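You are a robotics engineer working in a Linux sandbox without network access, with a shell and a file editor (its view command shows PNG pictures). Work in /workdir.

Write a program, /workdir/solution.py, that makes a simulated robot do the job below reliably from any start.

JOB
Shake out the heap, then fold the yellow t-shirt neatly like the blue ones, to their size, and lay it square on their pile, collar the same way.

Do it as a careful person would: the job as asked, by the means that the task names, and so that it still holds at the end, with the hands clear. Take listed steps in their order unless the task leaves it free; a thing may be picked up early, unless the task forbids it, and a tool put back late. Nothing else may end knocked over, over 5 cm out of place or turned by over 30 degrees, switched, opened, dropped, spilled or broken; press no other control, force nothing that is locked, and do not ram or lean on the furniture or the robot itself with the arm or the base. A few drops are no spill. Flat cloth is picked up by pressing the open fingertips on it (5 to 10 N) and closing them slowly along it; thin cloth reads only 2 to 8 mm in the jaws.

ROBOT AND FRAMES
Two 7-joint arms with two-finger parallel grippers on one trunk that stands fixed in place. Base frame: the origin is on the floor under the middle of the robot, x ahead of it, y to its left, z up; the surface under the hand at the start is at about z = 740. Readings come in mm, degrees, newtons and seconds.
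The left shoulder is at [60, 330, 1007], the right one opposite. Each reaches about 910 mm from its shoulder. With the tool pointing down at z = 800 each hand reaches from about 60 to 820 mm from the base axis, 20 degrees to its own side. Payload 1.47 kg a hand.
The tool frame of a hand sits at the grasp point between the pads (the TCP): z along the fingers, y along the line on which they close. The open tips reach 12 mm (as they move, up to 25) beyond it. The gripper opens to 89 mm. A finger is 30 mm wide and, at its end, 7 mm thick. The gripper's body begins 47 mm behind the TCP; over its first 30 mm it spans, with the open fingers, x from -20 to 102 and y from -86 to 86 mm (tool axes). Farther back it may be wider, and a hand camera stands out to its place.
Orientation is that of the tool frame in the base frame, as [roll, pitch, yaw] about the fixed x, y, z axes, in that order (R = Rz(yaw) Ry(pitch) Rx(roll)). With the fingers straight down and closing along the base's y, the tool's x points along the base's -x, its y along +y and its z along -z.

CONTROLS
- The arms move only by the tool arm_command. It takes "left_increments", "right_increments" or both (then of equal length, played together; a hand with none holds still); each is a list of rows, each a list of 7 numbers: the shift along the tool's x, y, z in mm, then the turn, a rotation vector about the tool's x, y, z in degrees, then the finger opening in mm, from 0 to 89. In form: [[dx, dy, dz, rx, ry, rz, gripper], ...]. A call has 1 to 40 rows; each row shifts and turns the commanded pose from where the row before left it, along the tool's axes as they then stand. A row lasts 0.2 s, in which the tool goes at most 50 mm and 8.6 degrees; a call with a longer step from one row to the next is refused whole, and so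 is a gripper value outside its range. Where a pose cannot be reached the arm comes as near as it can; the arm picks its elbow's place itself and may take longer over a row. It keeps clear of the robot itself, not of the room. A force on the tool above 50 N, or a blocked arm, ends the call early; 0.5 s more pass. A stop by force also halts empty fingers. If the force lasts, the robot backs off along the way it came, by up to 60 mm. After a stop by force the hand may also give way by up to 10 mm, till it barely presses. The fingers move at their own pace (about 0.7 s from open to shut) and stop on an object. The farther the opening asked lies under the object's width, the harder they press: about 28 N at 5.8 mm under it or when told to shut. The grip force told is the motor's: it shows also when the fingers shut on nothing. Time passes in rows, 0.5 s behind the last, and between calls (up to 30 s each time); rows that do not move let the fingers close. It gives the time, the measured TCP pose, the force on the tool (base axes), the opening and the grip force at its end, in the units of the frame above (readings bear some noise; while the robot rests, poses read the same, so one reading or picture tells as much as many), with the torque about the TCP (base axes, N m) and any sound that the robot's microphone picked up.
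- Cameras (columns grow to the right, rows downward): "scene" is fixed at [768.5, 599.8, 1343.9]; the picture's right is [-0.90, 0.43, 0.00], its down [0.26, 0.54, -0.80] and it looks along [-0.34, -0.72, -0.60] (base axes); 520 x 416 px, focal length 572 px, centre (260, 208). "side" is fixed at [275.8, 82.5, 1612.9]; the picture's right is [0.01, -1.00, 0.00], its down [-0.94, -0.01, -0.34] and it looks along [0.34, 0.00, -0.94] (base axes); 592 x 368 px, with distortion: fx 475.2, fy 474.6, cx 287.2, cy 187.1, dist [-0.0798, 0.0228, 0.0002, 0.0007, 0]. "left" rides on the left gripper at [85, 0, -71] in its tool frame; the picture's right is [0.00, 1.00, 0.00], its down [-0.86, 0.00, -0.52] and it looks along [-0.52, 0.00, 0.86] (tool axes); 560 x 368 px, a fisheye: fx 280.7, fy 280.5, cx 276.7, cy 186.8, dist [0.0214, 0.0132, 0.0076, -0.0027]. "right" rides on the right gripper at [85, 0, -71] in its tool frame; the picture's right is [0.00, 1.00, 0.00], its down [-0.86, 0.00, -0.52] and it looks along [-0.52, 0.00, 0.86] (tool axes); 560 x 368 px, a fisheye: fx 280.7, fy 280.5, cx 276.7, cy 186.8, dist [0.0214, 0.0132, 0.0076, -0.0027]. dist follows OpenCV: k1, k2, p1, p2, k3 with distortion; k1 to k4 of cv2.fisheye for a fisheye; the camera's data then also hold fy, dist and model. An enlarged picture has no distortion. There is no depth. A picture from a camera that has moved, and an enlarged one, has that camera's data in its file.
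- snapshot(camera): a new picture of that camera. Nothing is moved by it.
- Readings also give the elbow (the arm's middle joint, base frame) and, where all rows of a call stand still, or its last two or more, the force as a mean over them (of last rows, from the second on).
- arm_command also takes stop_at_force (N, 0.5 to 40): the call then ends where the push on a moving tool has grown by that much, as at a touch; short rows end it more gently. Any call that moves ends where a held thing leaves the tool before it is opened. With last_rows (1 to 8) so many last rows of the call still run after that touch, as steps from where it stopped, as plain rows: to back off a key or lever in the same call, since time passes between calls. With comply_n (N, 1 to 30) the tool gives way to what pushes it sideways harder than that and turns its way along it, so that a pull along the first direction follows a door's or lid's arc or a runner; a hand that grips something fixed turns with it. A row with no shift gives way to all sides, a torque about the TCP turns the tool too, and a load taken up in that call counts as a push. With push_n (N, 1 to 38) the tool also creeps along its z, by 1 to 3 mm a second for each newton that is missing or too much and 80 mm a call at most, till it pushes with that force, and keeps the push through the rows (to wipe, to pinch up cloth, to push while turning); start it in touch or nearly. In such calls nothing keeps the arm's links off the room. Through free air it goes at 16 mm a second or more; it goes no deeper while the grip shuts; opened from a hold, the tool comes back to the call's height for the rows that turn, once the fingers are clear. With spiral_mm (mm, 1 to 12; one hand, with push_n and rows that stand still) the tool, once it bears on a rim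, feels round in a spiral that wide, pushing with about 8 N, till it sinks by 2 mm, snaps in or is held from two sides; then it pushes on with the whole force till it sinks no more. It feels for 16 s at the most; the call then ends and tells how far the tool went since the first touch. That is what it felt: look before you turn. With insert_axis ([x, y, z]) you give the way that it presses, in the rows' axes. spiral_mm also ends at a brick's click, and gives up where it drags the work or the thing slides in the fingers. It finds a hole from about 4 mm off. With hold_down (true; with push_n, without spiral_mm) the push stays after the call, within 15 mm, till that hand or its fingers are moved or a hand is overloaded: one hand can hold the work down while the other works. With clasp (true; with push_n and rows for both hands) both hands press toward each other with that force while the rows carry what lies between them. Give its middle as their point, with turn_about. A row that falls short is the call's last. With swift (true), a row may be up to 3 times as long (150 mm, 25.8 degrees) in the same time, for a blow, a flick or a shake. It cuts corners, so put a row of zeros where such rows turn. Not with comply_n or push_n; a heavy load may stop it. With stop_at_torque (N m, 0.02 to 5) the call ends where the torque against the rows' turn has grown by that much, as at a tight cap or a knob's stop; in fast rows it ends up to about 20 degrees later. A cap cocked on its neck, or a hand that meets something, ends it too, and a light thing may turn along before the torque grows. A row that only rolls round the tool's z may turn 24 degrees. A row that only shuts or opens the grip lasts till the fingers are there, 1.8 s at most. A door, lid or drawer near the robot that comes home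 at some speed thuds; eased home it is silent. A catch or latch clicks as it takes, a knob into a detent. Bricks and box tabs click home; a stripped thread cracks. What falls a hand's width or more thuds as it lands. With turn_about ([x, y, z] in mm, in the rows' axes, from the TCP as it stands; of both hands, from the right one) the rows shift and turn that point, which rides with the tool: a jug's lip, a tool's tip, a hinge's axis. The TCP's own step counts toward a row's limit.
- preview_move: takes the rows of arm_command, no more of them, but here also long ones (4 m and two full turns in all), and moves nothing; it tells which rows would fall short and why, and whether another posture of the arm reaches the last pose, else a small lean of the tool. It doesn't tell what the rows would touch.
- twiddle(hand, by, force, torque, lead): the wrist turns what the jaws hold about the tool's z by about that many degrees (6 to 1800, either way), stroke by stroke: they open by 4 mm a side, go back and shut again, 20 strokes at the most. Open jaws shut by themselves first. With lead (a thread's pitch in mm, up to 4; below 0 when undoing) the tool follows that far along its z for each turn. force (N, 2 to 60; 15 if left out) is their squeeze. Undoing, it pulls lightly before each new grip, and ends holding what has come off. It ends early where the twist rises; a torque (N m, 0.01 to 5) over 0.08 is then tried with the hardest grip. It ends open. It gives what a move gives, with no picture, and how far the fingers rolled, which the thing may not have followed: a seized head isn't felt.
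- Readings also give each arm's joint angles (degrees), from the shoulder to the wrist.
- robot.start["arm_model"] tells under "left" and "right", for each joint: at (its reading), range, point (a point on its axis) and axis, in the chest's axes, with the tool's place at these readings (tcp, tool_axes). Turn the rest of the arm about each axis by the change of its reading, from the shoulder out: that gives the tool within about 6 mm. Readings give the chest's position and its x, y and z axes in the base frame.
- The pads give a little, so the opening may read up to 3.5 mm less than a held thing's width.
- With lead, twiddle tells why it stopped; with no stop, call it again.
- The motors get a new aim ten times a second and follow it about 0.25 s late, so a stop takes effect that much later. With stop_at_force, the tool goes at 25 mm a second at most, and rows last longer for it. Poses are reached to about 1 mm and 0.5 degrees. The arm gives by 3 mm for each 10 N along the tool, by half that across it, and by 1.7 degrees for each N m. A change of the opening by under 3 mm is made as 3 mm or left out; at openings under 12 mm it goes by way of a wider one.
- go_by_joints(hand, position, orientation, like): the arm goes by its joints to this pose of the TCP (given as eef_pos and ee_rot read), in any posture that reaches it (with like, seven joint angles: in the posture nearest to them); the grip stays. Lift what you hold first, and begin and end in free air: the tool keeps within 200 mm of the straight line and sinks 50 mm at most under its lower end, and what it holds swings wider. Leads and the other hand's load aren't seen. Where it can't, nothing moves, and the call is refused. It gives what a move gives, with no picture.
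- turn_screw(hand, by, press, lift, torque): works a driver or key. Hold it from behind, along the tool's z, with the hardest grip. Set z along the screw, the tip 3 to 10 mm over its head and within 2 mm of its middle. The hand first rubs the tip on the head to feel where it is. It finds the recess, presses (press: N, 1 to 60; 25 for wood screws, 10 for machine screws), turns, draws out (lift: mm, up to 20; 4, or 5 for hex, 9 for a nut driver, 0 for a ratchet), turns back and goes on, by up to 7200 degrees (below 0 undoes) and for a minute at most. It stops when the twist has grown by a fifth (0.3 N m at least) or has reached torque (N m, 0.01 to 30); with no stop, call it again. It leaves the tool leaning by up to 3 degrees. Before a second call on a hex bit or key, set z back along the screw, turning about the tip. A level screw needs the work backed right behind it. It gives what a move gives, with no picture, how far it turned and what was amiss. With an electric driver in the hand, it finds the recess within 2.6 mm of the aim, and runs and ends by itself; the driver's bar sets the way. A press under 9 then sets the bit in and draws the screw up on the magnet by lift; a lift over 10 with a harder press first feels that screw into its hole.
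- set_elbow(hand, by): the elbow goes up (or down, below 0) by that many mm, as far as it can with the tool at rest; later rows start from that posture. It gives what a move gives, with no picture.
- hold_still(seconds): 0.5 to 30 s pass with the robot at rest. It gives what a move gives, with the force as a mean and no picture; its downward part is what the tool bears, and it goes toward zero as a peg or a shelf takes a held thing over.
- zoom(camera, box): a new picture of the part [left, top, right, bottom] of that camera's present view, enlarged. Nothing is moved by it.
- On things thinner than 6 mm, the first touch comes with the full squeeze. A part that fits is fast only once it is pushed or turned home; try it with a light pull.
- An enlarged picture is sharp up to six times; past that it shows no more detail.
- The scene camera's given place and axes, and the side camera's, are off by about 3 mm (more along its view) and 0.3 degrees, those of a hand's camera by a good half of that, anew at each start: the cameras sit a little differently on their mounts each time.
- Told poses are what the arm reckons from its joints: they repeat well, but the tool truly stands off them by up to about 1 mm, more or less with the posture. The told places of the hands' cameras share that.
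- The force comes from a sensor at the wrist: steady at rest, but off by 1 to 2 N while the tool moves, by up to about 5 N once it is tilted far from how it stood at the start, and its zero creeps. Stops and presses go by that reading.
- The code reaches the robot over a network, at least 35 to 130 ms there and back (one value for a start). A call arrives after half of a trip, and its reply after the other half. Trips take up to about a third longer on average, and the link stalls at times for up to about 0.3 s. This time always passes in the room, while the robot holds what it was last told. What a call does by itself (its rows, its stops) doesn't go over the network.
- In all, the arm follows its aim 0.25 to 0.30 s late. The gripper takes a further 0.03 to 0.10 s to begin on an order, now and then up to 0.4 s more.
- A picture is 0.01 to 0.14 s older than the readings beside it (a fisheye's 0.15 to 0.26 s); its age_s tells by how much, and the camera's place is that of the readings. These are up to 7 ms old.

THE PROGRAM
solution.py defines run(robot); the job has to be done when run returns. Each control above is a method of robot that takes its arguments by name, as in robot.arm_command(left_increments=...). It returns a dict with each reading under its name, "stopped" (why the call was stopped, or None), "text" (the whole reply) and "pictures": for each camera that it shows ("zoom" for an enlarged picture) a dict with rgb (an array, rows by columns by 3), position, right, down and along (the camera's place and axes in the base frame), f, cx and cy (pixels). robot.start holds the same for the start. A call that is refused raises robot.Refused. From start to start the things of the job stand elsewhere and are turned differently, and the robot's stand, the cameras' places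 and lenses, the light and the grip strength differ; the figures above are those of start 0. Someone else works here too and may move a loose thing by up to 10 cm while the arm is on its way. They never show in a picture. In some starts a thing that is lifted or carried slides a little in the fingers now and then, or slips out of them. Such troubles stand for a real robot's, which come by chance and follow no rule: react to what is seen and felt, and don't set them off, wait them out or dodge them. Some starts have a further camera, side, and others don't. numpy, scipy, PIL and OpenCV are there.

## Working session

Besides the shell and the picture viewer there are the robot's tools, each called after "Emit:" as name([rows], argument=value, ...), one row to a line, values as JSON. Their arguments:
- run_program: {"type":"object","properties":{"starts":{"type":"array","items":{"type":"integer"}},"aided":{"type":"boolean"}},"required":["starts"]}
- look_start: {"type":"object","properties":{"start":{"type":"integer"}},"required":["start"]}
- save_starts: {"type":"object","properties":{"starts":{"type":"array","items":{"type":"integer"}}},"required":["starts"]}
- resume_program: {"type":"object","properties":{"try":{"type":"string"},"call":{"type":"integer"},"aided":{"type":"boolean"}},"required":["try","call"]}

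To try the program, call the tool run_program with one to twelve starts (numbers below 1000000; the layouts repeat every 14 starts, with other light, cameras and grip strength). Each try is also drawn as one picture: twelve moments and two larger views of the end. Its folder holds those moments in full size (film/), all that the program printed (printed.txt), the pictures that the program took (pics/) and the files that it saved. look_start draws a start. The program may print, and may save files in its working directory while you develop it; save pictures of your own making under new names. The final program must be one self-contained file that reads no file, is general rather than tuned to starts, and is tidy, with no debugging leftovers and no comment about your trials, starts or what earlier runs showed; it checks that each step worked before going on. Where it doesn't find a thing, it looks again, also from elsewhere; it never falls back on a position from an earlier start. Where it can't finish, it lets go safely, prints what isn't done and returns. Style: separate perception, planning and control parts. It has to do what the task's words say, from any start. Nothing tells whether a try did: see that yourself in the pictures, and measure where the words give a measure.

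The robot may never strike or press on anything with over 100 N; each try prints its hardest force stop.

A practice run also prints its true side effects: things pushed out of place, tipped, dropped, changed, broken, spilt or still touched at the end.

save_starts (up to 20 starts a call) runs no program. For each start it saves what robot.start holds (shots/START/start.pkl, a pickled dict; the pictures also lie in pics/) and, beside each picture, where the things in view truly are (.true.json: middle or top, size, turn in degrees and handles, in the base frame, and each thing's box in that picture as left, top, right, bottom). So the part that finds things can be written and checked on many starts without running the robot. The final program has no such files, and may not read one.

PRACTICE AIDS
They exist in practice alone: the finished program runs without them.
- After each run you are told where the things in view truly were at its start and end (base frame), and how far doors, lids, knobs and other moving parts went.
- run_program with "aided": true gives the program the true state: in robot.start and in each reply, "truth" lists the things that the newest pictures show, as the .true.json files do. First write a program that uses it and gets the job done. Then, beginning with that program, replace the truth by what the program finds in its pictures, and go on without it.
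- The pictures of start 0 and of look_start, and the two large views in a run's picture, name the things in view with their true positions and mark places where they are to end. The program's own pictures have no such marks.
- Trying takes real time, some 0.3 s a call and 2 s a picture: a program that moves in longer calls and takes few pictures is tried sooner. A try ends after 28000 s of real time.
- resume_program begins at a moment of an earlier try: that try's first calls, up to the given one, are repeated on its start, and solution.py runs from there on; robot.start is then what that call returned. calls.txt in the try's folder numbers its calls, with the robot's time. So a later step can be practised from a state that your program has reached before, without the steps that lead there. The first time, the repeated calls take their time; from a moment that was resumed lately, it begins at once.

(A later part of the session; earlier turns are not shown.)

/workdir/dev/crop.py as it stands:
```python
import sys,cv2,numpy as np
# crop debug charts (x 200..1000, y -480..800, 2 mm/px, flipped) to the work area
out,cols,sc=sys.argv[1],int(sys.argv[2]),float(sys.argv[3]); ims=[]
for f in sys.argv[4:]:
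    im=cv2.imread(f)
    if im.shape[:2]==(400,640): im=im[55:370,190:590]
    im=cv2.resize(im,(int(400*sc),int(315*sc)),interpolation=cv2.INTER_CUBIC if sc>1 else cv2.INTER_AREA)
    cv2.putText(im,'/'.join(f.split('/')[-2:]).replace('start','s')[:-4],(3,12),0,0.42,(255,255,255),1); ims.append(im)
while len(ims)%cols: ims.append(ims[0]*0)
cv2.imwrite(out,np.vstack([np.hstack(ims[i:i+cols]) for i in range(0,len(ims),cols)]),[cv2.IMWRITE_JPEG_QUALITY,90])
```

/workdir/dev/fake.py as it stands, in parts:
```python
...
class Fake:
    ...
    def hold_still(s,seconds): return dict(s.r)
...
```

Emit:
run_program(starts=[0,1,2,3,4,5,6,7,8,9,10,11], aided=true)

```text
start 0: the program ran to its end; ended at 283 s after 133 calls; force stops 0; side effects: none; picture: runs/010_start0/film.png
truly, at the start (base frame, mm): yellow t-shirt middle [554.0, 148.0, 775.0], its own corners (two of the hem, then the upper outer ends) [[562.0, 192.0, 741.0], [582.0, 142.0, 742.0], [564.0, 33.0, 741.0], [497.0, 188.0, 741.0]], the middle of its top edge [554.0, 119.0, 796.0], 18% lying open; napkin middle [619.0, -275.0, 753.0], its own corners [[577.0, -242.0, 741.0], [625.0, -181.0, 743.0], [789.0, -252.0, 741.0], [544.0, -397.0, 741.0]], 41% lying open; folded blue t-shirt middle [651.0, 537.0, 779.0], turned -70.0 degrees; folded blue t-shirt middle [660.0, 546.0, 758.0], turned -72.0 degrees; white laundry board middle [655.0, 543.0, 744.0], turned -71.0 degrees
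truly, at the end (base frame, mm): yellow t-shirt middle [594.0, 67.0, 746.0], its own corners (two of the hem, then the upper outer ends) [[373.0, 208.0, 757.0], [367.0, -75.0, 750.0], [714.0, -115.0, 766.0], [673.0, 283.0, 751.0]], the middle of its top edge [787.0, 69.0, 742.0], 90% lying open

start 1: the program ran to its end; ended at 322 s after 159 calls; force stops 0; side effects: none; picture: runs/010_start1/film.png
truly, at the start (base frame, mm): yellow t-shirt middle [558.0, 44.0, 772.0], its own corners (two of the hem, then the upper outer ends) [[479.0, 40.0, 741.0], [551.0, 49.0, 741.0], [607.0, -54.0, 741.0], [503.0, 121.0, 741.0]], the middle of its top edge [642.0, 22.0, 745.0], 20% lying open; folded blue t-shirt middle [610.0, 383.0, 779.0], turned -75.0 degrees; napkin middle [620.0, -375.0, 753.0], its own corners [[577.0, -342.0, 741.0], [625.0, -281.0, 743.0], [789.0, -352.0, 741.0], [544.0, -497.0, 741.0]], 41% lying open; folded blue t-shirt middle [620.0, 395.0, 758.0], turned -78.0 degrees; white laundry board middle [614.0, 388.0, 744.0], turned -76.0 degrees
truly, at the end (base frame, mm): yellow t-shirt middle [482.0, -28.0, 746.0], its own corners (two of the hem, then the upper outer ends) [[572.0, -59.0, 741.0], [387.0, -295.0, 747.0], [679.0, -137.0, 747.0], [403.0, 224.0, 751.0]], the middle of its top edge [587.0, 107.0, 742.0], 64% lying open

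start 2: the program ran to its end; ended at 271 s after 119 calls; force stops 0; side effects: none; picture: runs/010_start2/film.png
truly, at the start (base frame, mm): yellow t-shirt middle [555.0, 148.0, 775.0], its own corners (two of the hem, then the upper outer ends) [[562.0, 192.0, 741.0], [582.0, 142.0, 742.0], [564.0, 32.0, 741.0], [497.0, 188.0, 741.0]], the middle of its top edge [554.0, 118.0, 796.0], 18% lying open; napkin middle [619.0, -275.0, 753.0], its own corners [[577.0, -243.0, 741.0], [625.0, -181.0, 743.0], [789.0, -253.0, 741.0], [544.0, -397.0, 741.0]], 41% lying open
truly, at the end (base frame, mm): yellow t-shirt middle [573.0, 71.0, 746.0], its own corners (two of the hem, then the upper outer ends) [[756.0, 180.0, 742.0], [764.0, -91.0, 750.0], [484.0, -88.0, 741.0], [479.0, 248.0, 741.0]], the middle of its top edge [398.0, 91.0, 742.0], 86% lying open

start 3: the program ran to its end; ended at 341 s after 163 calls; force stops 1, the hardest at 50 N; side effects: none; picture: runs/010_start3/film.png
truly, at the start (base frame, mm): yellow t-shirt middle [555.0, 148.0, 775.0], its own corners (two of the hem, then the upper outer ends) [[562.0, 192.0, 741.0], [582.0, 142.0, 742.0], [564.0, 32.0, 741.0], [497.0, 188.0, 741.0]], the middle of its top edge [554.0, 118.0, 796.0], 18% lying open; folded blue t-shirt middle [589.0, 570.0, 779.0], turned -78.0 degrees; folded blue t-shirt middle [600.0, 582.0, 758.0], turned -80.0 degrees; white laundry board middle [594.0, 575.0, 744.0], turned -79.0 degrees; napkin middle [619.0, -275.0, 753.0], its own corners [[577.0, -243.0, 741.0], [625.0, -181.0, 743.0], [789.0, -253.0, 741.0], [544.0, -397.0, 741.0]], 41% lying open
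truly, at the end (base frame, mm): yellow t-shirt middle [469.0, 108.0, 749.0], its own corners (two of the hem, then the upper outer ends) [[601.0, -22.0, 751.0], [416.0, -140.0, 743.0], [596.0, 91.0, 743.0], [541.0, 278.0, 745.0]], the middle of its top edge [440.0, 270.0, 742.0], 51% lying open

start 4: the program ran to its end; ended at 330 s after 169 calls; force stops 0; side effects: none; picture: runs/010_start4/film.png
truly, at the start (base frame, mm): yellow t-shirt middle [552.0, 26.0, 772.0], its own corners (two of the hem, then the upper outer ends) [[631.0, 31.0, 741.0], [559.0, 22.0, 741.0], [503.0, 124.0, 741.0], [607.0, -51.0, 741.0]], the middle of its top edge [468.0, 48.0, 745.0], 20% lying open; napkin middle [620.0, -375.0, 753.0], its own corners [[577.0, -342.0, 741.0], [625.0, -281.0, 743.0], [789.0, -352.0, 741.0], [544.0, -497.0, 741.0]], 41% lying open; folded blue t-shirt middle [562.0, 430.0, 779.0], turned -116.0 degrees; folded blue t-shirt middle [571.0, 434.0, 758.0], turned -118.0 degrees; white laundry board middle [569.0, 431.0, 744.0], turned -117.0 degrees
truly, at the end (base frame, mm): yellow t-shirt middle [502.0, -38.0, 748.0], its own corners (two of the hem, then the upper outer ends) [[415.0, -259.0, 742.0], [568.0, -76.0, 742.0], [389.0, 202.0, 754.0], [685.0, -174.0, 746.0]], the middle of its top edge [609.0, 76.0, 742.0], 61% lying open

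start 5: the program ran to its end; ended at 291 s after 144 calls; force stops 0; side effects: none; picture: runs/010_start5/film.png
truly, at the start (base frame, mm): yellow t-shirt middle [558.0, 44.0, 772.0], its own corners (two of the hem, then the upper outer ends) [[479.0, 40.0, 741.0], [551.0, 49.0, 741.0], [607.0, -54.0, 741.0], [503.0, 121.0, 741.0]], the middle of its top edge [642.0, 22.0, 745.0], 20% lying open; napkin middle [620.0, -375.0, 753.0], its own corners [[577.0, -342.0, 741.0], [625.0, -281.0, 743.0], [789.0, -352.0, 741.0], [544.0, -497.0, 741.0]], 41% lying open; folded blue t-shirt middle [624.0, 468.0, 779.0], turned -112.0 degrees; folded blue t-shirt middle [633.0, 472.0, 758.0], turned -115.0 degrees; white laundry board middle [630.0, 470.0, 744.0], turned -113.0 degrees
truly, at the end (base frame, mm): yellow t-shirt middle [493.0, -9.0, 745.0], its own corners (two of the hem, then the upper outer ends) [[400.0, -278.0, 750.0], [580.0, -53.0, 741.0], [393.0, 246.0, 754.0], [687.0, -132.0, 746.0]], the middle of its top edge [601.0, 118.0, 742.0], 64% lying open

start 6: the program ran to its end; ended at 288 s after 140 calls; force stops 1, the hardest at 50 N; side effects: none; picture: runs/010_start6/film.png
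truly, at the start (base frame, mm): yellow t-shirt middle [552.0, 26.0, 772.0], its own corners (two of the hem, then the upper outer ends) [[631.0, 31.0, 741.0], [559.0, 22.0, 741.0], [503.0, 124.0, 741.0], [607.0, -51.0, 741.0]], the middle of its top edge [468.0, 48.0, 745.0], 20% lying open; napkin middle [620.0, -375.0, 753.0], its own corners [[577.0, -342.0, 741.0], [625.0, -281.0, 743.0], [789.0, -352.0, 741.0], [544.0, -497.0, 741.0]], 41% lying open; folded blue t-shirt middle [550.0, 471.0, 779.0], turned -73.0 degrees; folded blue t-shirt middle [559.0, 483.0, 758.0], turned -76.0 degrees; white laundry board middle [554.0, 477.0, 744.0], turned -75.0 degrees
truly, at the end (base frame, mm): yellow t-shirt middle [581.0, -39.0, 748.0], its own corners (two of the hem, then the upper outer ends) [[348.0, -174.0, 742.0], [388.0, 71.0, 747.0], [689.0, 154.0, 751.0], [708.0, -203.0, 751.0]], the middle of its top edge [775.0, -45.0, 742.0], 82% lying open

start 7: the program ran to its end; ended at 286 s after 140 calls; force stops 1, the hardest at 60 N; side effects: none; picture: runs/010_start7/film.png
truly, at the start (base frame, mm): yellow t-shirt middle [552.0, 26.0, 772.0], its own corners (two of the hem, then the upper outer ends) [[631.0, 31.0, 741.0], [559.0, 22.0, 741.0], [503.0, 124.0, 741.0], [607.0, -51.0, 741.0]], the middle of its top edge [468.0, 48.0, 745.0], 20% lying open; napkin middle [620.0, -375.0, 753.0], its own corners [[577.0, -342.0, 741.0], [625.0, -281.0, 743.0], [789.0, -352.0, 741.0], [544.0, -497.0, 741.0]], 41% lying open; folded blue t-shirt middle [570.0, 446.0, 779.0], turned -74.0 degrees; folded blue t-shirt middle [580.0, 458.0, 758.0], turned -77.0 degrees; white laundry board middle [574.0, 452.0, 744.0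], turned -75.0 degrees
truly, at the end (base frame, mm): yellow t-shirt middle [598.0, -44.0, 748.0], its own corners (two of the hem, then the upper outer ends) [[368.0, -127.0, 742.0], [441.0, 119.0, 749.0], [782.0, 130.0, 742.0], [578.0, -159.0, 777.0]], the middle of its top edge [757.0, -122.0, 753.0], 76% lying open

start 8: the program ran to its end; ended at 293 s after 137 calls; force stops 0; side effects: none; picture: runs/010_start8/film.png
truly, at the start (base frame, mm): yellow t-shirt middle [555.0, 148.0, 775.0], its own corners (two of the hem, then the upper outer ends) [[562.0, 192.0, 741.0], [582.0, 142.0, 742.0], [564.0, 32.0, 741.0], [497.0, 188.0, 741.0]], the middle of its top edge [554.0, 118.0, 796.0], 18% lying open; napkin middle [619.0, -275.0, 753.0], its own corners [[577.0, -243.0, 741.0], [625.0, -181.0, 743.0], [789.0, -253.0, 741.0], [544.0, -397.0, 741.0]], 41% lying open; folded blue t-shirt middle [548.0, 568.0, 779.0], turned -95.0 degrees
truly, at the end (base frame, mm): yellow t-shirt middle [553.0, 84.0, 749.0], its own corners (two of the hem, then the upper outer ends) [[782.0, 200.0, 742.0], [695.0, -83.0, 749.0], [455.0, -105.0, 760.0], [457.0, 231.0, 741.0]], the middle of its top edge [475.0, 73.0, 770.0], 71% lying open

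start 9: the program ran to its end; ended at 277 s after 131 calls; force stops 0; side effects: none; picture: runs/010_start9/film.png
truly, at the start (base frame, mm): yellow t-shirt middle [555.0, 148.0, 775.0], its own corners (two of the hem, then the upper outer ends) [[562.0, 192.0, 741.0], [582.0, 142.0, 742.0], [564.0, 32.0, 741.0], [497.0, 188.0, 741.0]], the middle of its top edge [554.0, 118.0, 796.0], 18% lying open; napkin middle [619.0, -275.0, 753.0], its own corners [[577.0, -243.0, 741.0], [625.0, -181.0, 743.0], [789.0, -253.0, 741.0], [544.0, -397.0, 741.0]], 41% lying open; folded blue t-shirt middle [600.0, 553.0, 779.0], turned -77.0 degrees; folded blue t-shirt middle [611.0, 565.0, 758.0], turned -80.0 degrees; white laundry board middle [605.0, 559.0, 744.0], turned -78.0 degrees
truly, at the end (base frame, mm): yellow t-shirt middle [450.0, 3.0, 750.0], its own corners (two of the hem, then the upper outer ends) [[386.0, 278.0, 742.0], [615.0, 81.0, 742.0], [480.0, -147.0, 757.0], [576.0, 19.0, 741.0]], the middle of its top edge [408.0, -173.0, 749.0], 47% lying open

start 10: the program ran to its end; ended at 279 s after 138 calls; force stops 1, the hardest at 61 N; side effects: pile board was pushed out of place; picture: runs/010_start10/film.png
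truly, at the start (base frame, mm): yellow t-shirt middle [558.0, 44.0, 772.0], its own corners (two of the hem, then the upper outer ends) [[479.0, 40.0, 741.0], [551.0, 49.0, 741.0], [607.0, -54.0, 741.0], [503.0, 121.0, 741.0]], the middle of its top edge [642.0, 22.0, 745.0], 20% lying open; napkin middle [620.0, -375.0, 753.0], its own corners [[577.0, -342.0, 741.0], [625.0, -281.0, 743.0], [789.0, -352.0, 741.0], [544.0, -497.0, 741.0]], 41% lying open; folded blue t-shirt middle [649.0, 329.0, 779.0], turned -62.0 degrees; folded blue t-shirt middle [655.0, 333.0, 758.0], turned -64.0 degrees; white laundry board middle [651.0, 335.0, 744.0], turned -63.0 degrees
truly, at the end (base frame, mm): yellow t-shirt middle [462.0, 4.0, 748.0], its own corners (two of the hem, then the upper outer ends) [[613.0, -90.0, 742.0], [391.0, -265.0, 752.0], [617.0, -41.0, 748.0], [421.0, 179.0, 755.0]], the middle of its top edge [473.0, 177.0, 750.0], 50% lying open

start 11: the program ran to its end; ended at 331 s after 169 calls; force stops 1, the hardest at 50 N; side effects: napkin was pushed out of place; picture: runs/010_start11/film.png
truly, at the start (base frame, mm): yellow t-shirt middle [555.0, 148.0, 775.0], its own corners (two of the hem, then the upper outer ends) [[562.0, 192.0, 741.0], [582.0, 142.0, 742.0], [564.0, 32.0, 741.0], [497.0, 188.0, 741.0]], the middle of its top edge [554.0, 118.0, 796.0], 18% lying open; folded blue t-shirt middle [629.0, 478.0, 779.0], turned -79.0 degrees; folded blue t-shirt middle [640.0, 490.0, 758.0], turned -82.0 degrees; white laundry board middle [633.0, 483.0, 744.0], turned -81.0 degrees
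truly, at the end (base frame, mm): yellow t-shirt middle [413.0, 55.0, 759.0], its own corners (two of the hem, then the upper outer ends) [[427.0, 178.0, 762.0], [495.0, 174.0, 759.0], [382.0, -143.0, 755.0], [548.0, 109.0, 745.0]], the middle of its top edge [416.0, -78.0, 747.0], 32% lying open
```

```bash
cd /workdir; cat > dev/grid.sh <<'E'
#!/bin/sh
# grid.sh out run cols scale pattern starts...
out=$1; run=$2; cols=$3; sc=$4; pat=$5; shift 5
python dev/crop.py $out $cols $sc $(for n in "$@"; do ls runs/${run}_start$n/d*.jpg | grep -E "$pat" | head -$cols | awk -v c=$cols '{print} END{for(i=NR;i<c;i++) print "tmp/blank.jpg"}'; done)
E
chmod +x dev/grid.sh; dev/grid.sh tmp/m1.jpg 010 8 0.62 laid 0 1 2 3 4 5;  dev/grid.sh tmp/m2.jpg 010 8 0.62 laid 6 7 8 9 10 11; for n in 0 1 2 3 4 5 6 7 8 9 10 11; do echo -n "$n: "; grep -E "STATE|SETBACK" runs/010_start$n/log.txt | awk '{if($3=="STATE") printf "%s(%s) ", $4, $6; else {printf "[%s:", $1; for(i=4;i<=9;i++) printf " %s",$i; printf "] "}}'; echo; done
```

```text
0: heap(0.14) shake(0.27) shake(0.55) shake(0.5) shoulders(0.51) 
1: heap(0.14) shake(0.22) shoulders(0.16) shake(0.52) shoulders(0.59) hem(0.67) [241.1: stopped in row 10 (right hand):] hem(0.26) 
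2: heap(0.15) shake(0.49) shake(0.32) shake(0.53) 
3: heap(0.15) shake(0.5) hem(0.77) [116.5: stopped in row 9 (left hand):] hem(0.22) shake(0.32) shake(0.25) 
4: heap(0.16) shake(0.58) shoulders(0.51) hem(0.47) brush(0.3) hem(0.25) hem(0.28) hem(0.25) hem(0.2) 
5: heap(0.15) shake(0.61) shoulders(0.74) hem(0.55) [144.6: stopped in row 10 (left hand):] hem(0.22) shake(0.41) 
6: heap(0.16) shake(0.57) shoulders(0.62) hem(0.62) [144.9: stopped in row 10 (right hand):] hem(0.25) shake(0.41) shoulders(0.43) 
7: heap(0.14) shake(0.56) shoulders(0.52) hem(0.32) hem(0.59) [183.6: stopped in row 7 (left hand):] hem(0.25) shake(0.23) 
8: heap(0.14) shake(0.49) [100.3: the left hand holds no cloth] shoulders(0.44) shoulders(0.38) hem(0.68) [177.8: stopped in row 8 (left hand):] hem(0.28) shake(0.46) 
9: heap(0.14) shake(0.31) shake(0.55) hem(0.51) [190.6: stopped in row 9 (left hand):] hem(0.18) 
10: heap(0.13) shake(0.54) shoulders(0.55) hem(0.5) brush(0.55) hem(0.66) [184.6: stopped in row 8 (right hand):] hem(0.25) 
11: heap(0.15) shake(0.22) hem(0.59) [118.5: stopped in row 7 (left hand):] hem(0.28) shake(0.58) shoulders(0.4) hem(0.63) [255.2: stopped in row 10 (left hand):] hem(0.21) 
```

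View /workdir/tmp/m1.jpg

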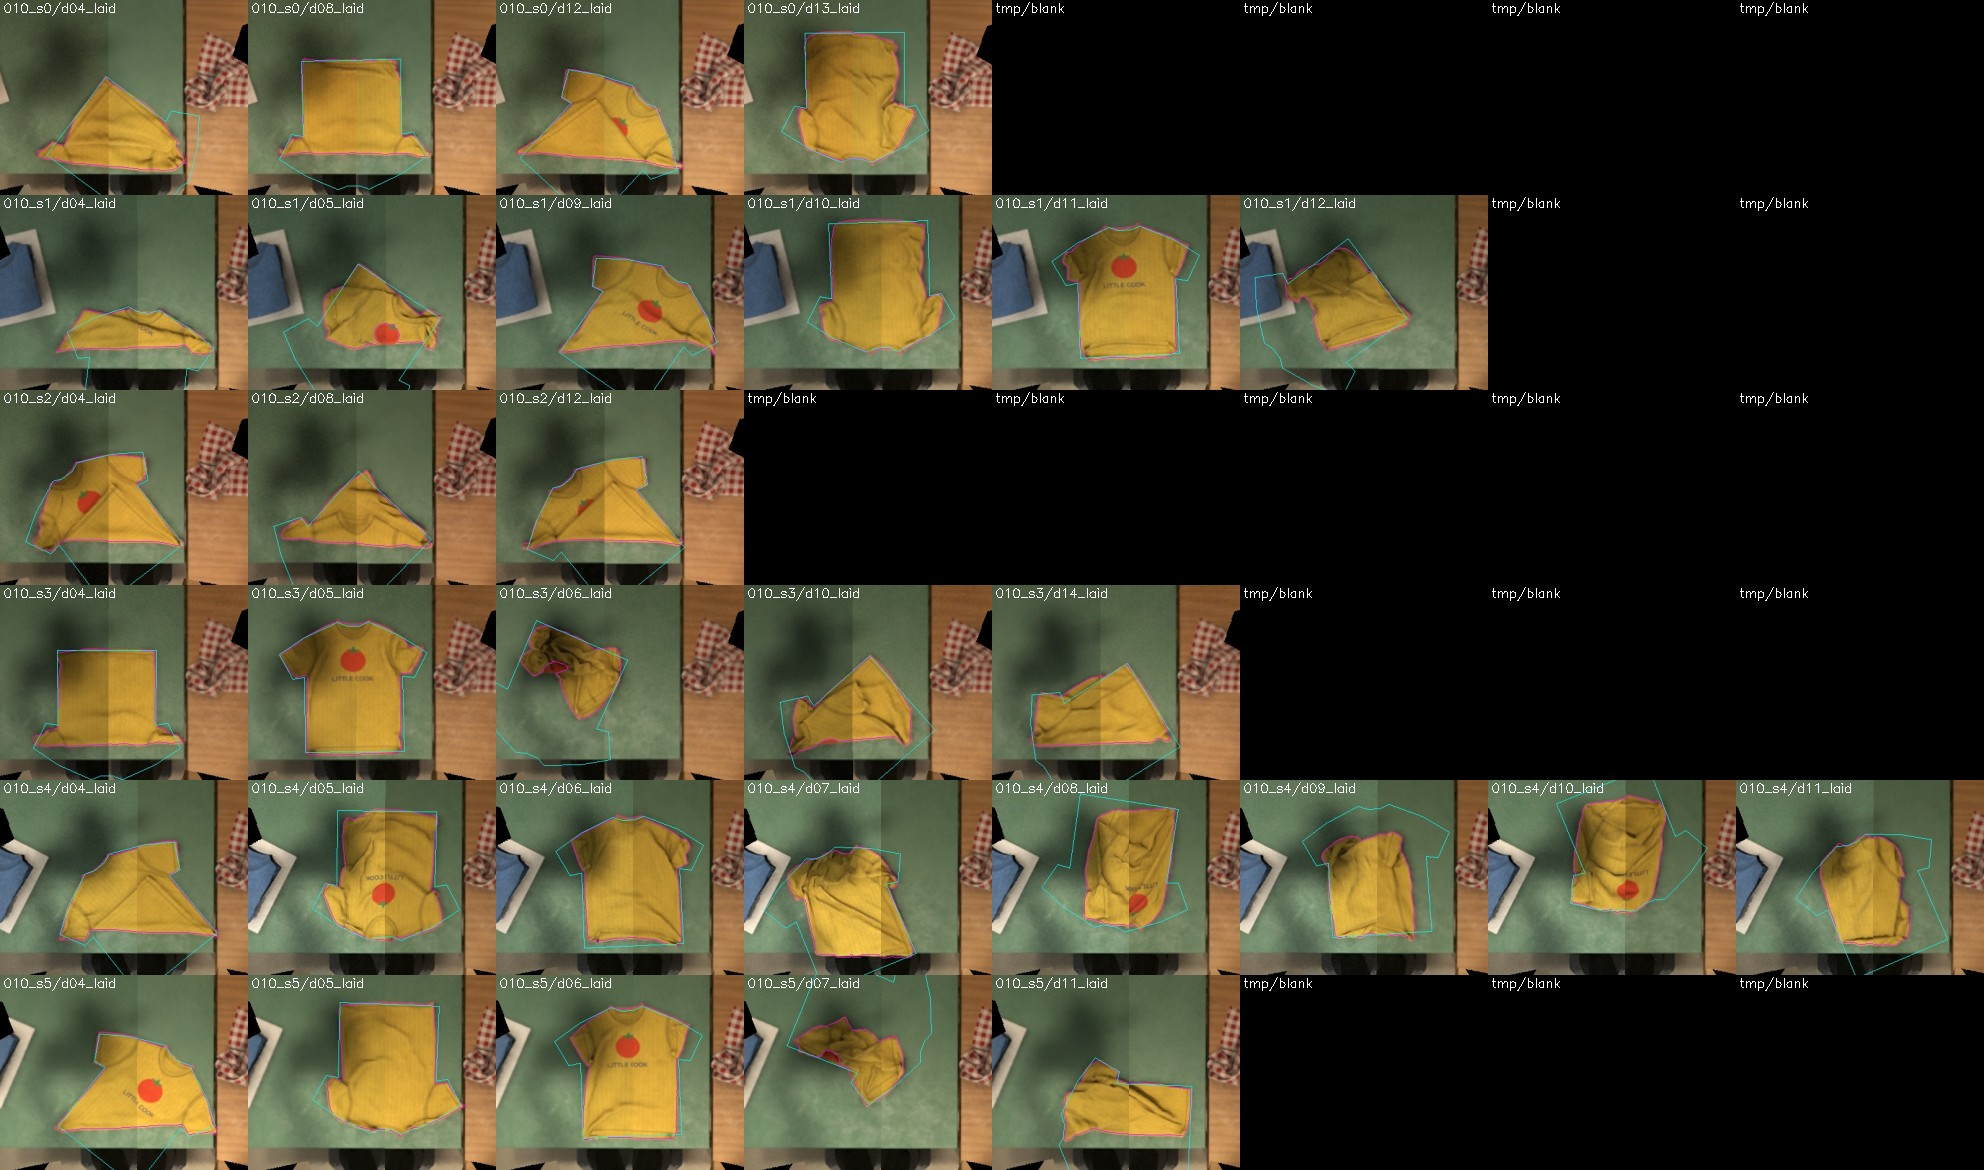

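View /workdir/tmp/m2.jpg

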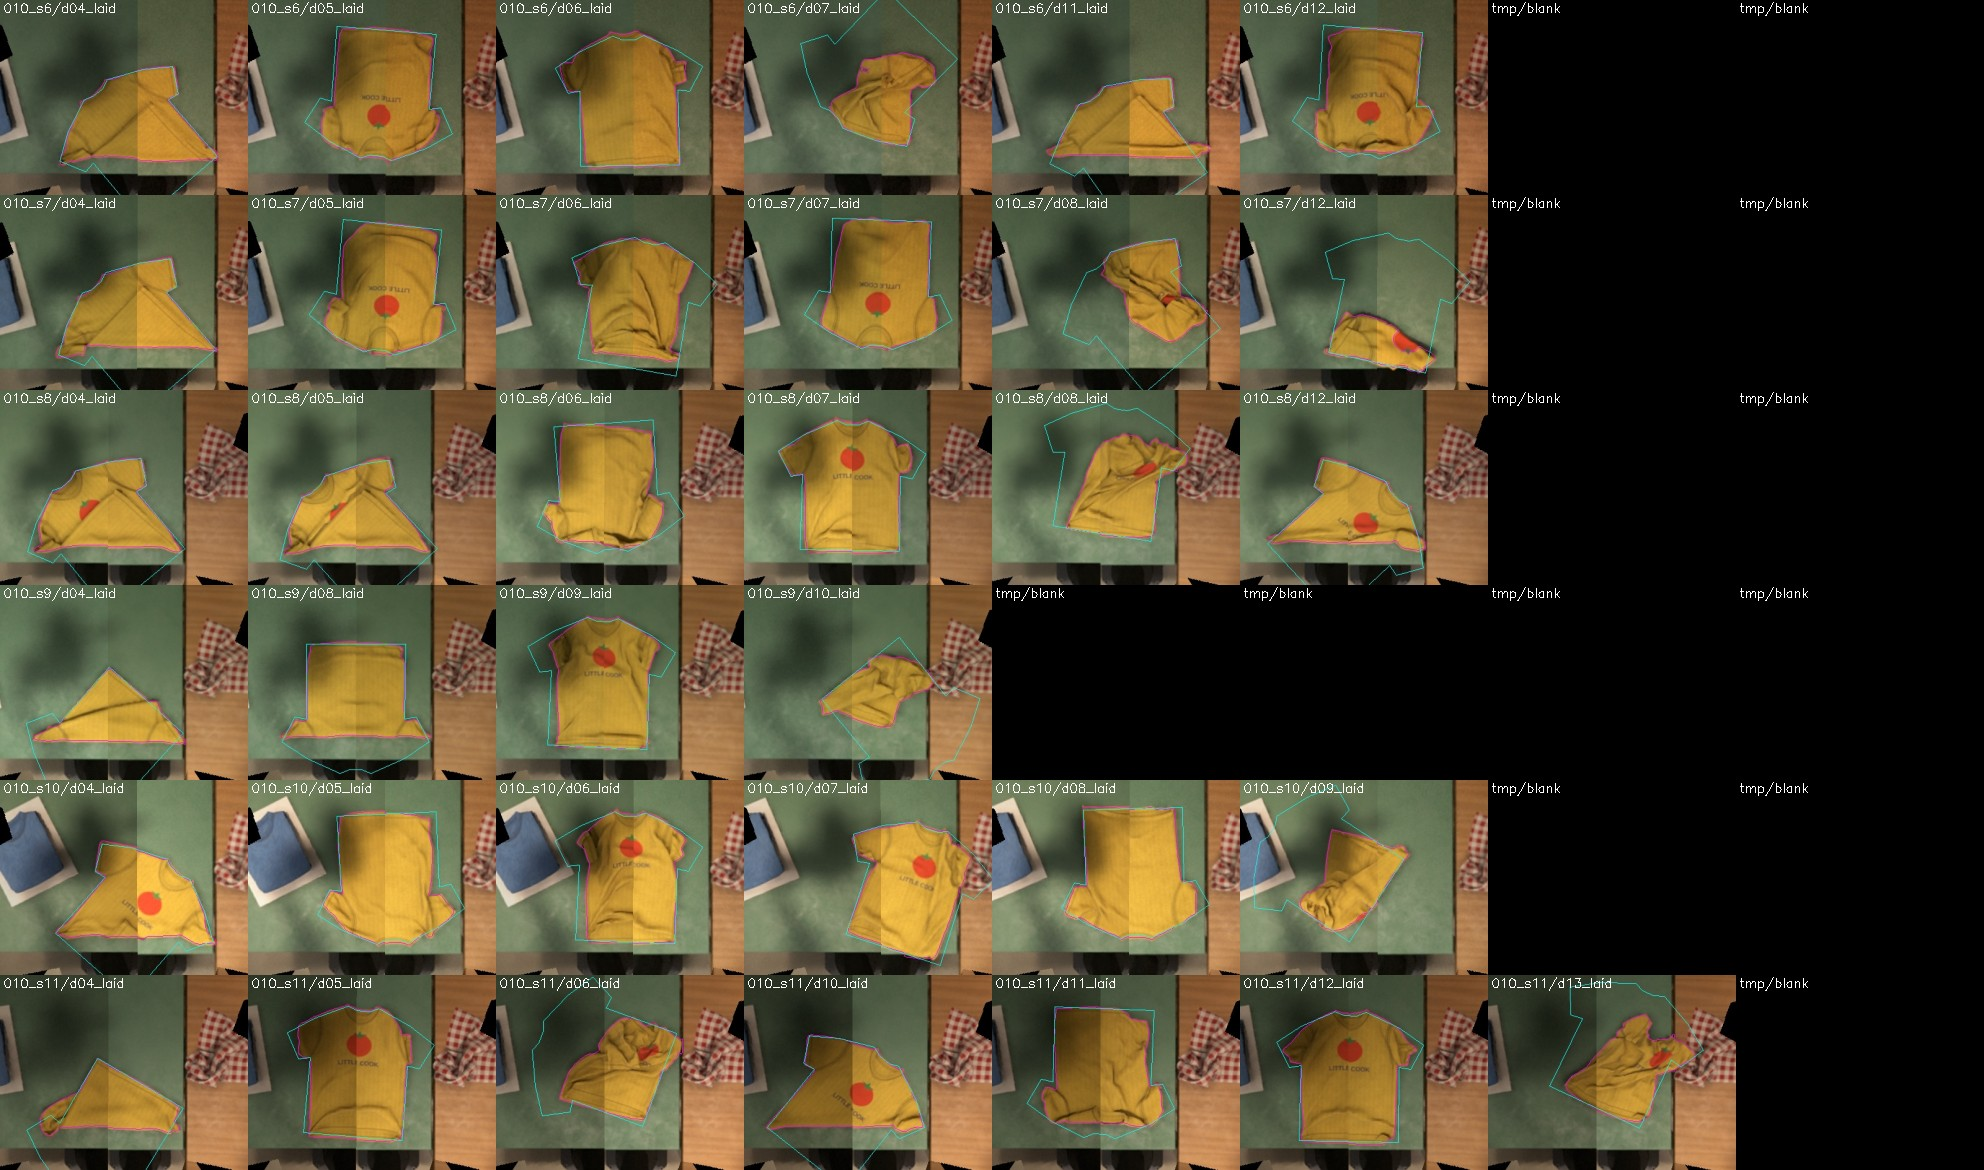

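```bash
cd /workdir && for n in 3 5 10; do grep -A7 -m2 BRUSH runs/010_start$n/log.txt | cut -c1-290 | grep -v " j " | head -12; echo; done; grep -h "tx.*stopped" runs/010_start*/log.txt | cut -c18-250 | sort | uniq -c
```

```text
 109.9  1178s BRUSH sleeves 0
 113.2  1183s   mv 10 s L [659,178,824] y 101 l [1,-10] g 40 F [-0.3,-0.2,0.2] R [662,-19.5,825] y 81 l [2,10] g 40 F [0.4,0.3,0.1]  | [[350,239,756],[363,-69,764],[694,-136,749],[672,315,750]] [768,81,742] 0.95 764
 114.3  1197s   mv 3  L [658,179,772] y 101 l [1,-10] g 40 F [-0.2,-0.2,0.2] R [662,-21,772] y 81 l [1,10] g 40 F [0.1,0.4,0.2]  | [[350,239,756],[364,-68,764],[695,-136,749],[672,315,750]] [768,81,742] 0.95 764
 116.5  1255s   mv 10  L [625,266,778] y 93 l [0,-16] g 40 F [-0.3,-19.2,2.1] ERR 109 R [627,-129,783] y 86 l [1,16] g 39 F [0,17.7,3.4] ERR 90 stopped in row 9 (left hand): the force on the tool passed its limit at 50 N (the readings are from after the stop); the commanded pose is now the
 116.5  1255s   tx stopped in row 9 (left hand): the force on the tool passed its limit at 50 N (the readings are from after the stop); the commanded pose is now the measured one [9.2,34,-8.6,104,30,46,74] [266,305,1221] [12.9,36,3.1,100,20,40,-86] [268,-279,1213]
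 116.5  1255s SETBACK stopped in row 9 (left hand): the force on the tool passed its limit at 50 N (the readings are from after the stop); the commanded pose is now the measured one
 117.7  1273s   mv 1  L [623,266,773] y 93 l [-1,-16] g 60 F [-0.2,-18.5,0.4] ERR 5.19 R [625,-128,778] y 86 l [0,15] g 60 F [0.3,18.5,-0.2] ERR 5.04  | [[390,196,760],[387,-70,758],[680,-183,744],[660,314,741]] [684,57,763] 0.8 779
 118.9  1288s   mv 3  L [622,264,894] y 94 l [0,-16] g 59 F [-0.2,-16.5,-0.2] ERR 6.53 R [624,-126,894] y 85 l [0,15] g 60 F [0.6,16.9,-1] ERR 6.83  | [[431,188,760],[430,-75,758],[662,-174,780],[649,309,820]] [700,59,860] 0.65 880

 135.8  1200s BRUSH sleeves 2.18
 139.5  1206s   mv 10 s L [674,90,825] y -78 l [2,-10] g 40 F [-0.1,0.1,-0.1] R [682,-106,824] y -97 l [1,10] g 40 F [-0.4,-0.2,-0.5]  | [[354,139,749],[366,-159,749],[721,-160,757],[694,134,757]] [781,-4,742] 0.89 778
 141.5  1226s   mv 3  L [674,90,770] y -78 l [2,-10] g 40 F [0,0.2,1] R [682,-105,770] y -97 l [1,10] g 40 F [0,-0.1,-0.4]  | [[354,139,749],[366,-159,749],[721,-160,757],[694,134,757]] [781,-4,742] 0.89 779
 144.6  1287s   mv 10  L [616,171,834] y -88 l [-1,-17] g 39 F [-0.9,-19.2,0] ERR 102 R [648,-192,832] y -95 l [0,17] g 40 F [1.3,18.8,0.3] ERR 99 stopped in row 10 (left hand): the arm was blocked; the commanded pose is now the measured one | [[386,98,755],[380,-172,749],[670,-221,744],[6
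 144.6  1287s   tx stopped in row 10 (left hand): the arm was blocked; the commanded pose is now the measured one [15.1,28,-5.1,103,26,50,-94] [241,286,1240] [19.9,34,-14.4,96,32,53,83] [256,-273,1223]
 144.6  1287s SETBACK stopped in row 10 (left hand): the arm was blocked; the commanded pose is now the measured one
 146.2  1307s   mv 1  L [616,175,834] y -87 l [-1,-16] g 60 F [-1.8,-14.7,-0.1] R [646,-178,832] y -95 l [0,18] g 60 F [1.8,14.9,-0.5] ERR 14.13  | [[385,99,753],[383,-172,749],[665,-219,745],[607,221,741]] [689,29,761] 0.71 818
 146.2  1307s   tx  [15.4,28,-5.6,103,25,50,-93] [240,286,1240] [20,33,-13.7,96,33,53,83] [255,-270,1223]

 131.2  1302s BRUSH sleeves 3.72
 135.0  1307s   mv 10 s L [681,89,825] y 97 l [1,-10] g 40 F [-0.5,-0.1,-0.1] R [675,-108,827] y 78 l [2,10] g 40 F [0.2,0.6,-0.6]  | [[376,122,759],[374,-154,749],[719,-173,761],[711,134,765]] [775,-21,742] 0.83 780
 137.0  1328s   mv 3  L [681,89,772] y 97 l [1,-10] g 40 F [-0.3,-0.2,0.7] R [675,-108,774] y 78 l [2,10] g 40 F [0.2,1.1,0.2]  | [[376,122,759],[374,-154,749],[719,-174,760],[713,132,760]] [775,-21,742] 0.83 772
 139.8  1367s   mv 10  L [656,272,835] y 97 l [1,-10] g 40 F [-0.2,-0.1,-0.2] R [635,-288,835] y 78 l [2,10] g 40 F [0.1,1,0.2]  | [[457,64,758],[358,-183,748],[678,-309,759],[696,64,750]] [757,-185,742] 0.8 775
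 139.8  1367s BRUSH hem 10
 141.8  1372s   mv 7 s L [460,94,825] y -13 l [0,0] g 40 F [0.4,-0.3,-0.2] R [454,-94,826] y 7 l [0,0] g 40 F [0.5,0.2,0.2]  | [[457,64,758],[358,-183,748],[678,-309,760],[696,64,750]] [757,-185,742] 0.8 775
 143.0  1378s   mv 3  L [459,93,771] y -13 l [0,0] g 40 F [0,-0.2,0] R [454,-94,771] y 8 l [0,0] g 40 F [-0.2,0.3,0.5]  | [[454,65,743],[358,-183,749],[678,-309,760],[696,64,750]] [757,-185,742] 0.8 775
 145.2  1401s   mv 8  L [335,122,836] y -13 l [0,0] g 40 F [0.1,-0.1,-0.1] R [328,-111,836] y 8 l [0,0] g 40 F [0,0.1,0.5]  | [[398,76,746],[307,-200,733],[651,-282,756],[703,63,749]] [733,-195,742] 0.85 775
 152.0  1410s   mv 2 s L [544,165,1197] y -70 l [6,-16] g 89 F [-0.2,-0.2,0] R [545,-214,1197] y 70 l [6,16] g 89 F [0.3,0.8,0.1]  | [[398,76,746],[307,-200,733],[651,-282,756],[703,63,749]] [733,-195,742] 0.85 775
 152.0  1415s STATE brush merit 0.55 all 0.67 shoulders 0.78 hem 0.25 cuffs [0.87,0] collar 1 front True up -18.15 [341,-61] area 123344

      1 x stopped (left hand): the force on the tool passed its limit at 50 N (the readings are from after the stop); the commanded pose is now the measured one [14.5,16.8,-7.5,93,22,69,-83] [192,303,1273] [20,26,-12.6,96,30,62,79] [226,-280
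      1 x stopped in row 10 (left hand): the arm was blocked; the commanded pose is now the measured one [15.1,28,-5.1,103,26,50,-94] [241,286,1240] [19.9,34,-14.4,96,32,53,83] [256,-273,1223]
      1 x stopped in row 10 (left hand): the arm was blocked; the commanded pose is now the measured one [17.1,33,-11.7,102,34,50,74] [257,281,1224] [8.7,33,6.1,105,17.5,39,-83] [259,-294,1226]
      1 x stopped in row 10 (right hand): the arm was blocked; the commanded pose is now the measured one [14.8,33,-7.6,103,28,44,-92] [257,285,1226] [21,39,-14.1,94,36,52,76] [273,-260,1202]
      1 x stopped in row 10 (right hand): the arm was blocked; the commanded pose is now the measured one [15.1,32,-7.8,104,28,44,-96] [256,285,1227] [22,35,-10.7,100,35,48,76] [260,-260,1216]
      1 x stopped in row 7 (left hand): the force on the tool passed its limit at 50 N (the readings are from after the stop); the commanded pose is now the measured one [19.6,44,-18.4,90,34,52,76] [290,266,1185] [12.7,36,4.1,101,14.6,36,-72
      1 x stopped in row 7 (left hand): the force on the tool passed its limit at 60 N (the readings are from after the stop); the commanded pose is now the measured one [17.6,22,0.7,124,25,36,71] [209,282,1260] [12.3,18,2.8,130,25,33,73] [1
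      1 x stopped in row 8 (left hand): the arm was blocked; the commanded pose is now the measured one [15.6,40,-8.3,94,35,51,71] [283,276,1197] [8.7,37,7.4,99,15.7,39,-80] [276,-290,1208]
      1 x stopped in row 8 (right hand): the force on the tool passed its limit at 61 N (the readings are from after the stop); the commanded pose is now the measured one [18,18,1.1,130,26,32,76] [193,286,1269] [11.1,18.4,-2.9,129,26,36,62] 
      1 x stopped in row 9 (left hand): the arm was blocked; the commanded pose is now the measured one [15.4,40,-11.5,95,36,52,71] [282,280,1199] [9.1,35,7.4,102,16.2,38,-78] [267,-290,1217]
      1 x stopped in row 9 (left hand): the force on the tool passed its limit at 50 N (the readings are from after the stop); the commanded pose is now the measured one [9.2,34,-8.6,104,30,46,74] [266,305,1221] [12.9,36,3.1,100,20,40,-86] [
```

```bash
cd /workdir && cat > solution.py <<'E'
import time
def run(robot):
    a=time.time()
    for _ in range(3):
        r=robot.hold_still(seconds=5)
    print(round(a%10000), round(time.time()%10000), sorted(k for k in robot.start if not k.startswith(("left","right"))), r["t"])
E
head -14 runs/009_start3/calls.txt | cut -c1-120; sed -n 68,74p runs/009_start3/calls.txt | cut -c1-100
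```

```text
1 2.3 s go_by_joints
2 4.9 s go_by_joints
3 5.9 s arm_command
4 5.9 s snapshot
5 6.0 s snapshot
6 7.6 s go_by_joints
7 8.6 s arm_command
8 8.6 s snapshot
9 8.7 s zoom
10 10.2 s arm_command
11 11.6 s arm_command
12 12.9 s arm_command
13 16.9 s arm_command
14 23.3 s arm_command
68 134.4 s zoom
69 136.9 s arm_command
70 138.2 s arm_command
71 140.3 s arm_command
72 143.3 s arm_command
73 146.0 s arm_command
74 146.1 s snapshot
```

Emit:
resume_program(try="009_start3", call=3, aided=true)

```text
start 3: the program ran to its end; ended at 23 s after 3 calls; force stops 0; side effects: none; picture: runs/011_start3/film.png
truly, at the start (base frame, mm): yellow t-shirt middle [555.0, 148.0, 775.0], its own corners (two of the hem, then the upper outer ends) [[562.0, 192.0, 741.0], [582.0, 142.0, 742.0], [564.0, 32.0, 741.0], [497.0, 188.0, 741.0]], the middle of its top edge [554.0, 118.0, 796.0], 18% lying open; folded blue t-shirt middle [589.0, 570.0, 779.0], turned -78.0 degrees; folded blue t-shirt middle [600.0, 582.0, 758.0], turned -80.0 degrees; white laundry board middle [594.0, 575.0, 744.0], turned -79.0 degrees; napkin middle [619.0, -275.0, 753.0], its own corners [[577.0, -243.0, 741.0], [625.0, -181.0, 743.0], [789.0, -253.0, 741.0], [544.0, -397.0, 741.0]], 41% lying open
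truly, at the end (base frame, mm): yellow t-shirt middle [555.0, 148.0, 775.0], its own corners (two of the hem, then the upper outer ends) [[562.0, 192.0, 741.0], [582.0, 142.0, 742.0], [564.0, 32.0, 741.0], [497.0, 188.0, 741.0]], the middle of its top edge [554.0, 118.0, 796.0], 18% lying open
902 919 ['arm_model', 'chest axes', 'chest position', 'pictures', 'stopped', 't', 'text', 'truth'] 22.5
```

Emit:
resume_program(try="009_start0", call=3, aided=true)

```text
start 0: the program ran to its end; ended at 23 s after 3 calls; force stops 0; side effects: none; picture: runs/012_start0/film.png
truly, at the start (base frame, mm): yellow t-shirt middle [554.0, 148.0, 775.0], its own corners (two of the hem, then the upper outer ends) [[562.0, 192.0, 741.0], [582.0, 142.0, 742.0], [564.0, 33.0, 741.0], [497.0, 188.0, 741.0]], the middle of its top edge [554.0, 119.0, 796.0], 18% lying open; napkin middle [619.0, -275.0, 753.0], its own corners [[577.0, -242.0, 741.0], [625.0, -181.0, 743.0], [789.0, -252.0, 741.0], [544.0, -397.0, 741.0]], 41% lying open; folded blue t-shirt middle [651.0, 537.0, 779.0], turned -70.0 degrees; folded blue t-shirt middle [660.0, 546.0, 758.0], turned -72.0 degrees; white laundry board middle [655.0, 543.0, 744.0], turned -71.0 degrees
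truly, at the end (base frame, mm): yellow t-shirt middle [554.0, 148.0, 775.0], its own corners (two of the hem, then the upper outer ends) [[562.0, 192.0, 741.0], [582.0, 142.0, 742.0], [564.0, 33.0, 741.0], [497.0, 188.0, 741.0]], the middle of its top edge [554.0, 119.0, 796.0], 18% lying open
981 995 ['arm_model', 'chest axes', 'chest position', 'pictures', 'stopped', 't', 'text', 'truth'] 23.3
```

```bash
cd /workdir && which gcc cc clang tcc g++ 2>/dev/null; python -c "import numba" 2>&1 | tail -1; cat > dev/chain2d.py <<'E'
import numpy as np, cv2
def sim(rows,L=410,N=18,drag=1.0,mu=0.6,dt=0.002):
    # rows: list of (along,height) per 0.2 s
    rows=np.array(rows,float); T=0.2*(len(rows)-1)
    seg=L/N; p=np.column_stack([np.full(N+1,rows[0,0]),rows[0,1]-seg*np.arange(N+1)]); v=np.zeros_like(p); hand=rows[0].copy()
    out=[]; touch=None
    for k in range(int((T+0.6)/dt)):
        t=k*dt; aim=np.array([np.interp(t,0.2*np.arange(len(rows)),rows[:,j]) for j in (0,1)])
        hand+=(aim-hand)*dt/0.12
        tan=np.gradient(p,axis=0); tan/=np.linalg.norm(tan,axis=1,keepdims=True)+1e-9; nrm=tan[:,::-1]*[1,-1]
        vn=(v*nrm).sum(1,keepdims=True)
        v[:,1]-=9810*dt; v-=drag*dt*(0.4*v+nrm*vn*abs(vn)/400)
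        q=p+v*dt; q[0]=hand; push=np.zeros(N+1)
        lap=q[:-2]-2*q[1:-1]+q[2:]; f=0.0025*lap; q[1:-1]+=2*f; q[:-2]-=f; q[2:]-=f
        for it in range(8):
            for o in (0,1):
                i=np.arange(o,N,2); d=q[i+1]-q[i]; l=np.linalg.norm(d,axis=1,keepdims=True); c=d*(1-seg/l)/2
                q[i]+=c; q[i+1]-=c; q[0]=hand
            pen=np.maximum(0,-q[:,1]); q[:,1]+=pen; push+=pen
            s=q[:,0]-p[:,0]; q[:,0]-=np.clip(s,-mu*pen,mu*pen)
        if touch is None and push[-1]>0: touch=(round(t,2),round(q[-1,0]),round(v[-1,0]))
        v=(q-p)/dt; p=q
        if k%50==0: out.append(p.copy())
    return out,touch
def rows_of(start,legs):
    r=[start]
    for a,h,n in legs:
        b=np.array(r[-1],float); n=n or int(np.ceil(np.hypot(a-b[0],h-b[1])/48))
        r+=[tuple(b+(np.array([a,h])-b)*(i+1)/n) for i in range(n)]
    return r
def draw(cases,out):
    ims=[]
    for name,rows in cases.items():
        row=[]
        for drag in (0.5,2.0):
            fr,touch=sim(rows,drag=drag); im=np.full((260,440,3),255,np.uint8)
            for i,p in enumerate(fr):
                c=int(255*i/len(fr)); cv2.polylines(im,[np.round(np.column_stack([60+p[:,0]/2,250-p[:,1]/2])).astype(np.int32)],False,(255-c,60,c),1,cv2.LINE_AA)
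            cv2.putText(im,f'{name} d{drag} touch {touch} end {fr[-1][-1,0]:.0f} max {fr[-1][:,0].max():.0f}',(3,12),0,0.4,(0,0,0),1); row.append(im)
        ims.append(np.hstack(row))
    if len(ims)%2: ims.append(ims[0]*0)
    cv2.imwrite(out,np.vstack([np.hstack(ims[i:i+2]) for i in range(0,len(ims),2)]))
if __name__=='__main__':
    H=392;e=32
    tail=[(e+85,50,0),(e,14,0)]
    draw({'009':rows_of((170,H+45),[(e+H+55,H+15,0),(e+H/2+75,H/2+20,0)]+tail),
     'mini':rows_of((170,H+60),[(e+H+65,H+55,0),(e+H+30,H-15,0),(e+H/2+70,H/2+15,0)]+tail),
     'f4':rows_of((100,H+60),[(440,H+60,4),(400,H-130,2),(e+210,120,0)]+tail),
     'f3':rows_of((140,H+60),[(440,H+60,3),(400,H-130,2),(e+210,120,0)]+tail),
     'f3b':rows_of((140,H+60),[(440,H+40,3),(380,H-260,3)]+tail),
     'f3c':rows_of((200,H+60),[(430,H+60,3),(400,H-130,2),(e+210,120,0)]+tail)},'tmp/m1.png')
E
time python dev/chain2d.py
```

```text
ModuleNotFoundError: No module named 'numba'
real	0m9.929s
user	0m9.822s
sys	0m0.042s
```

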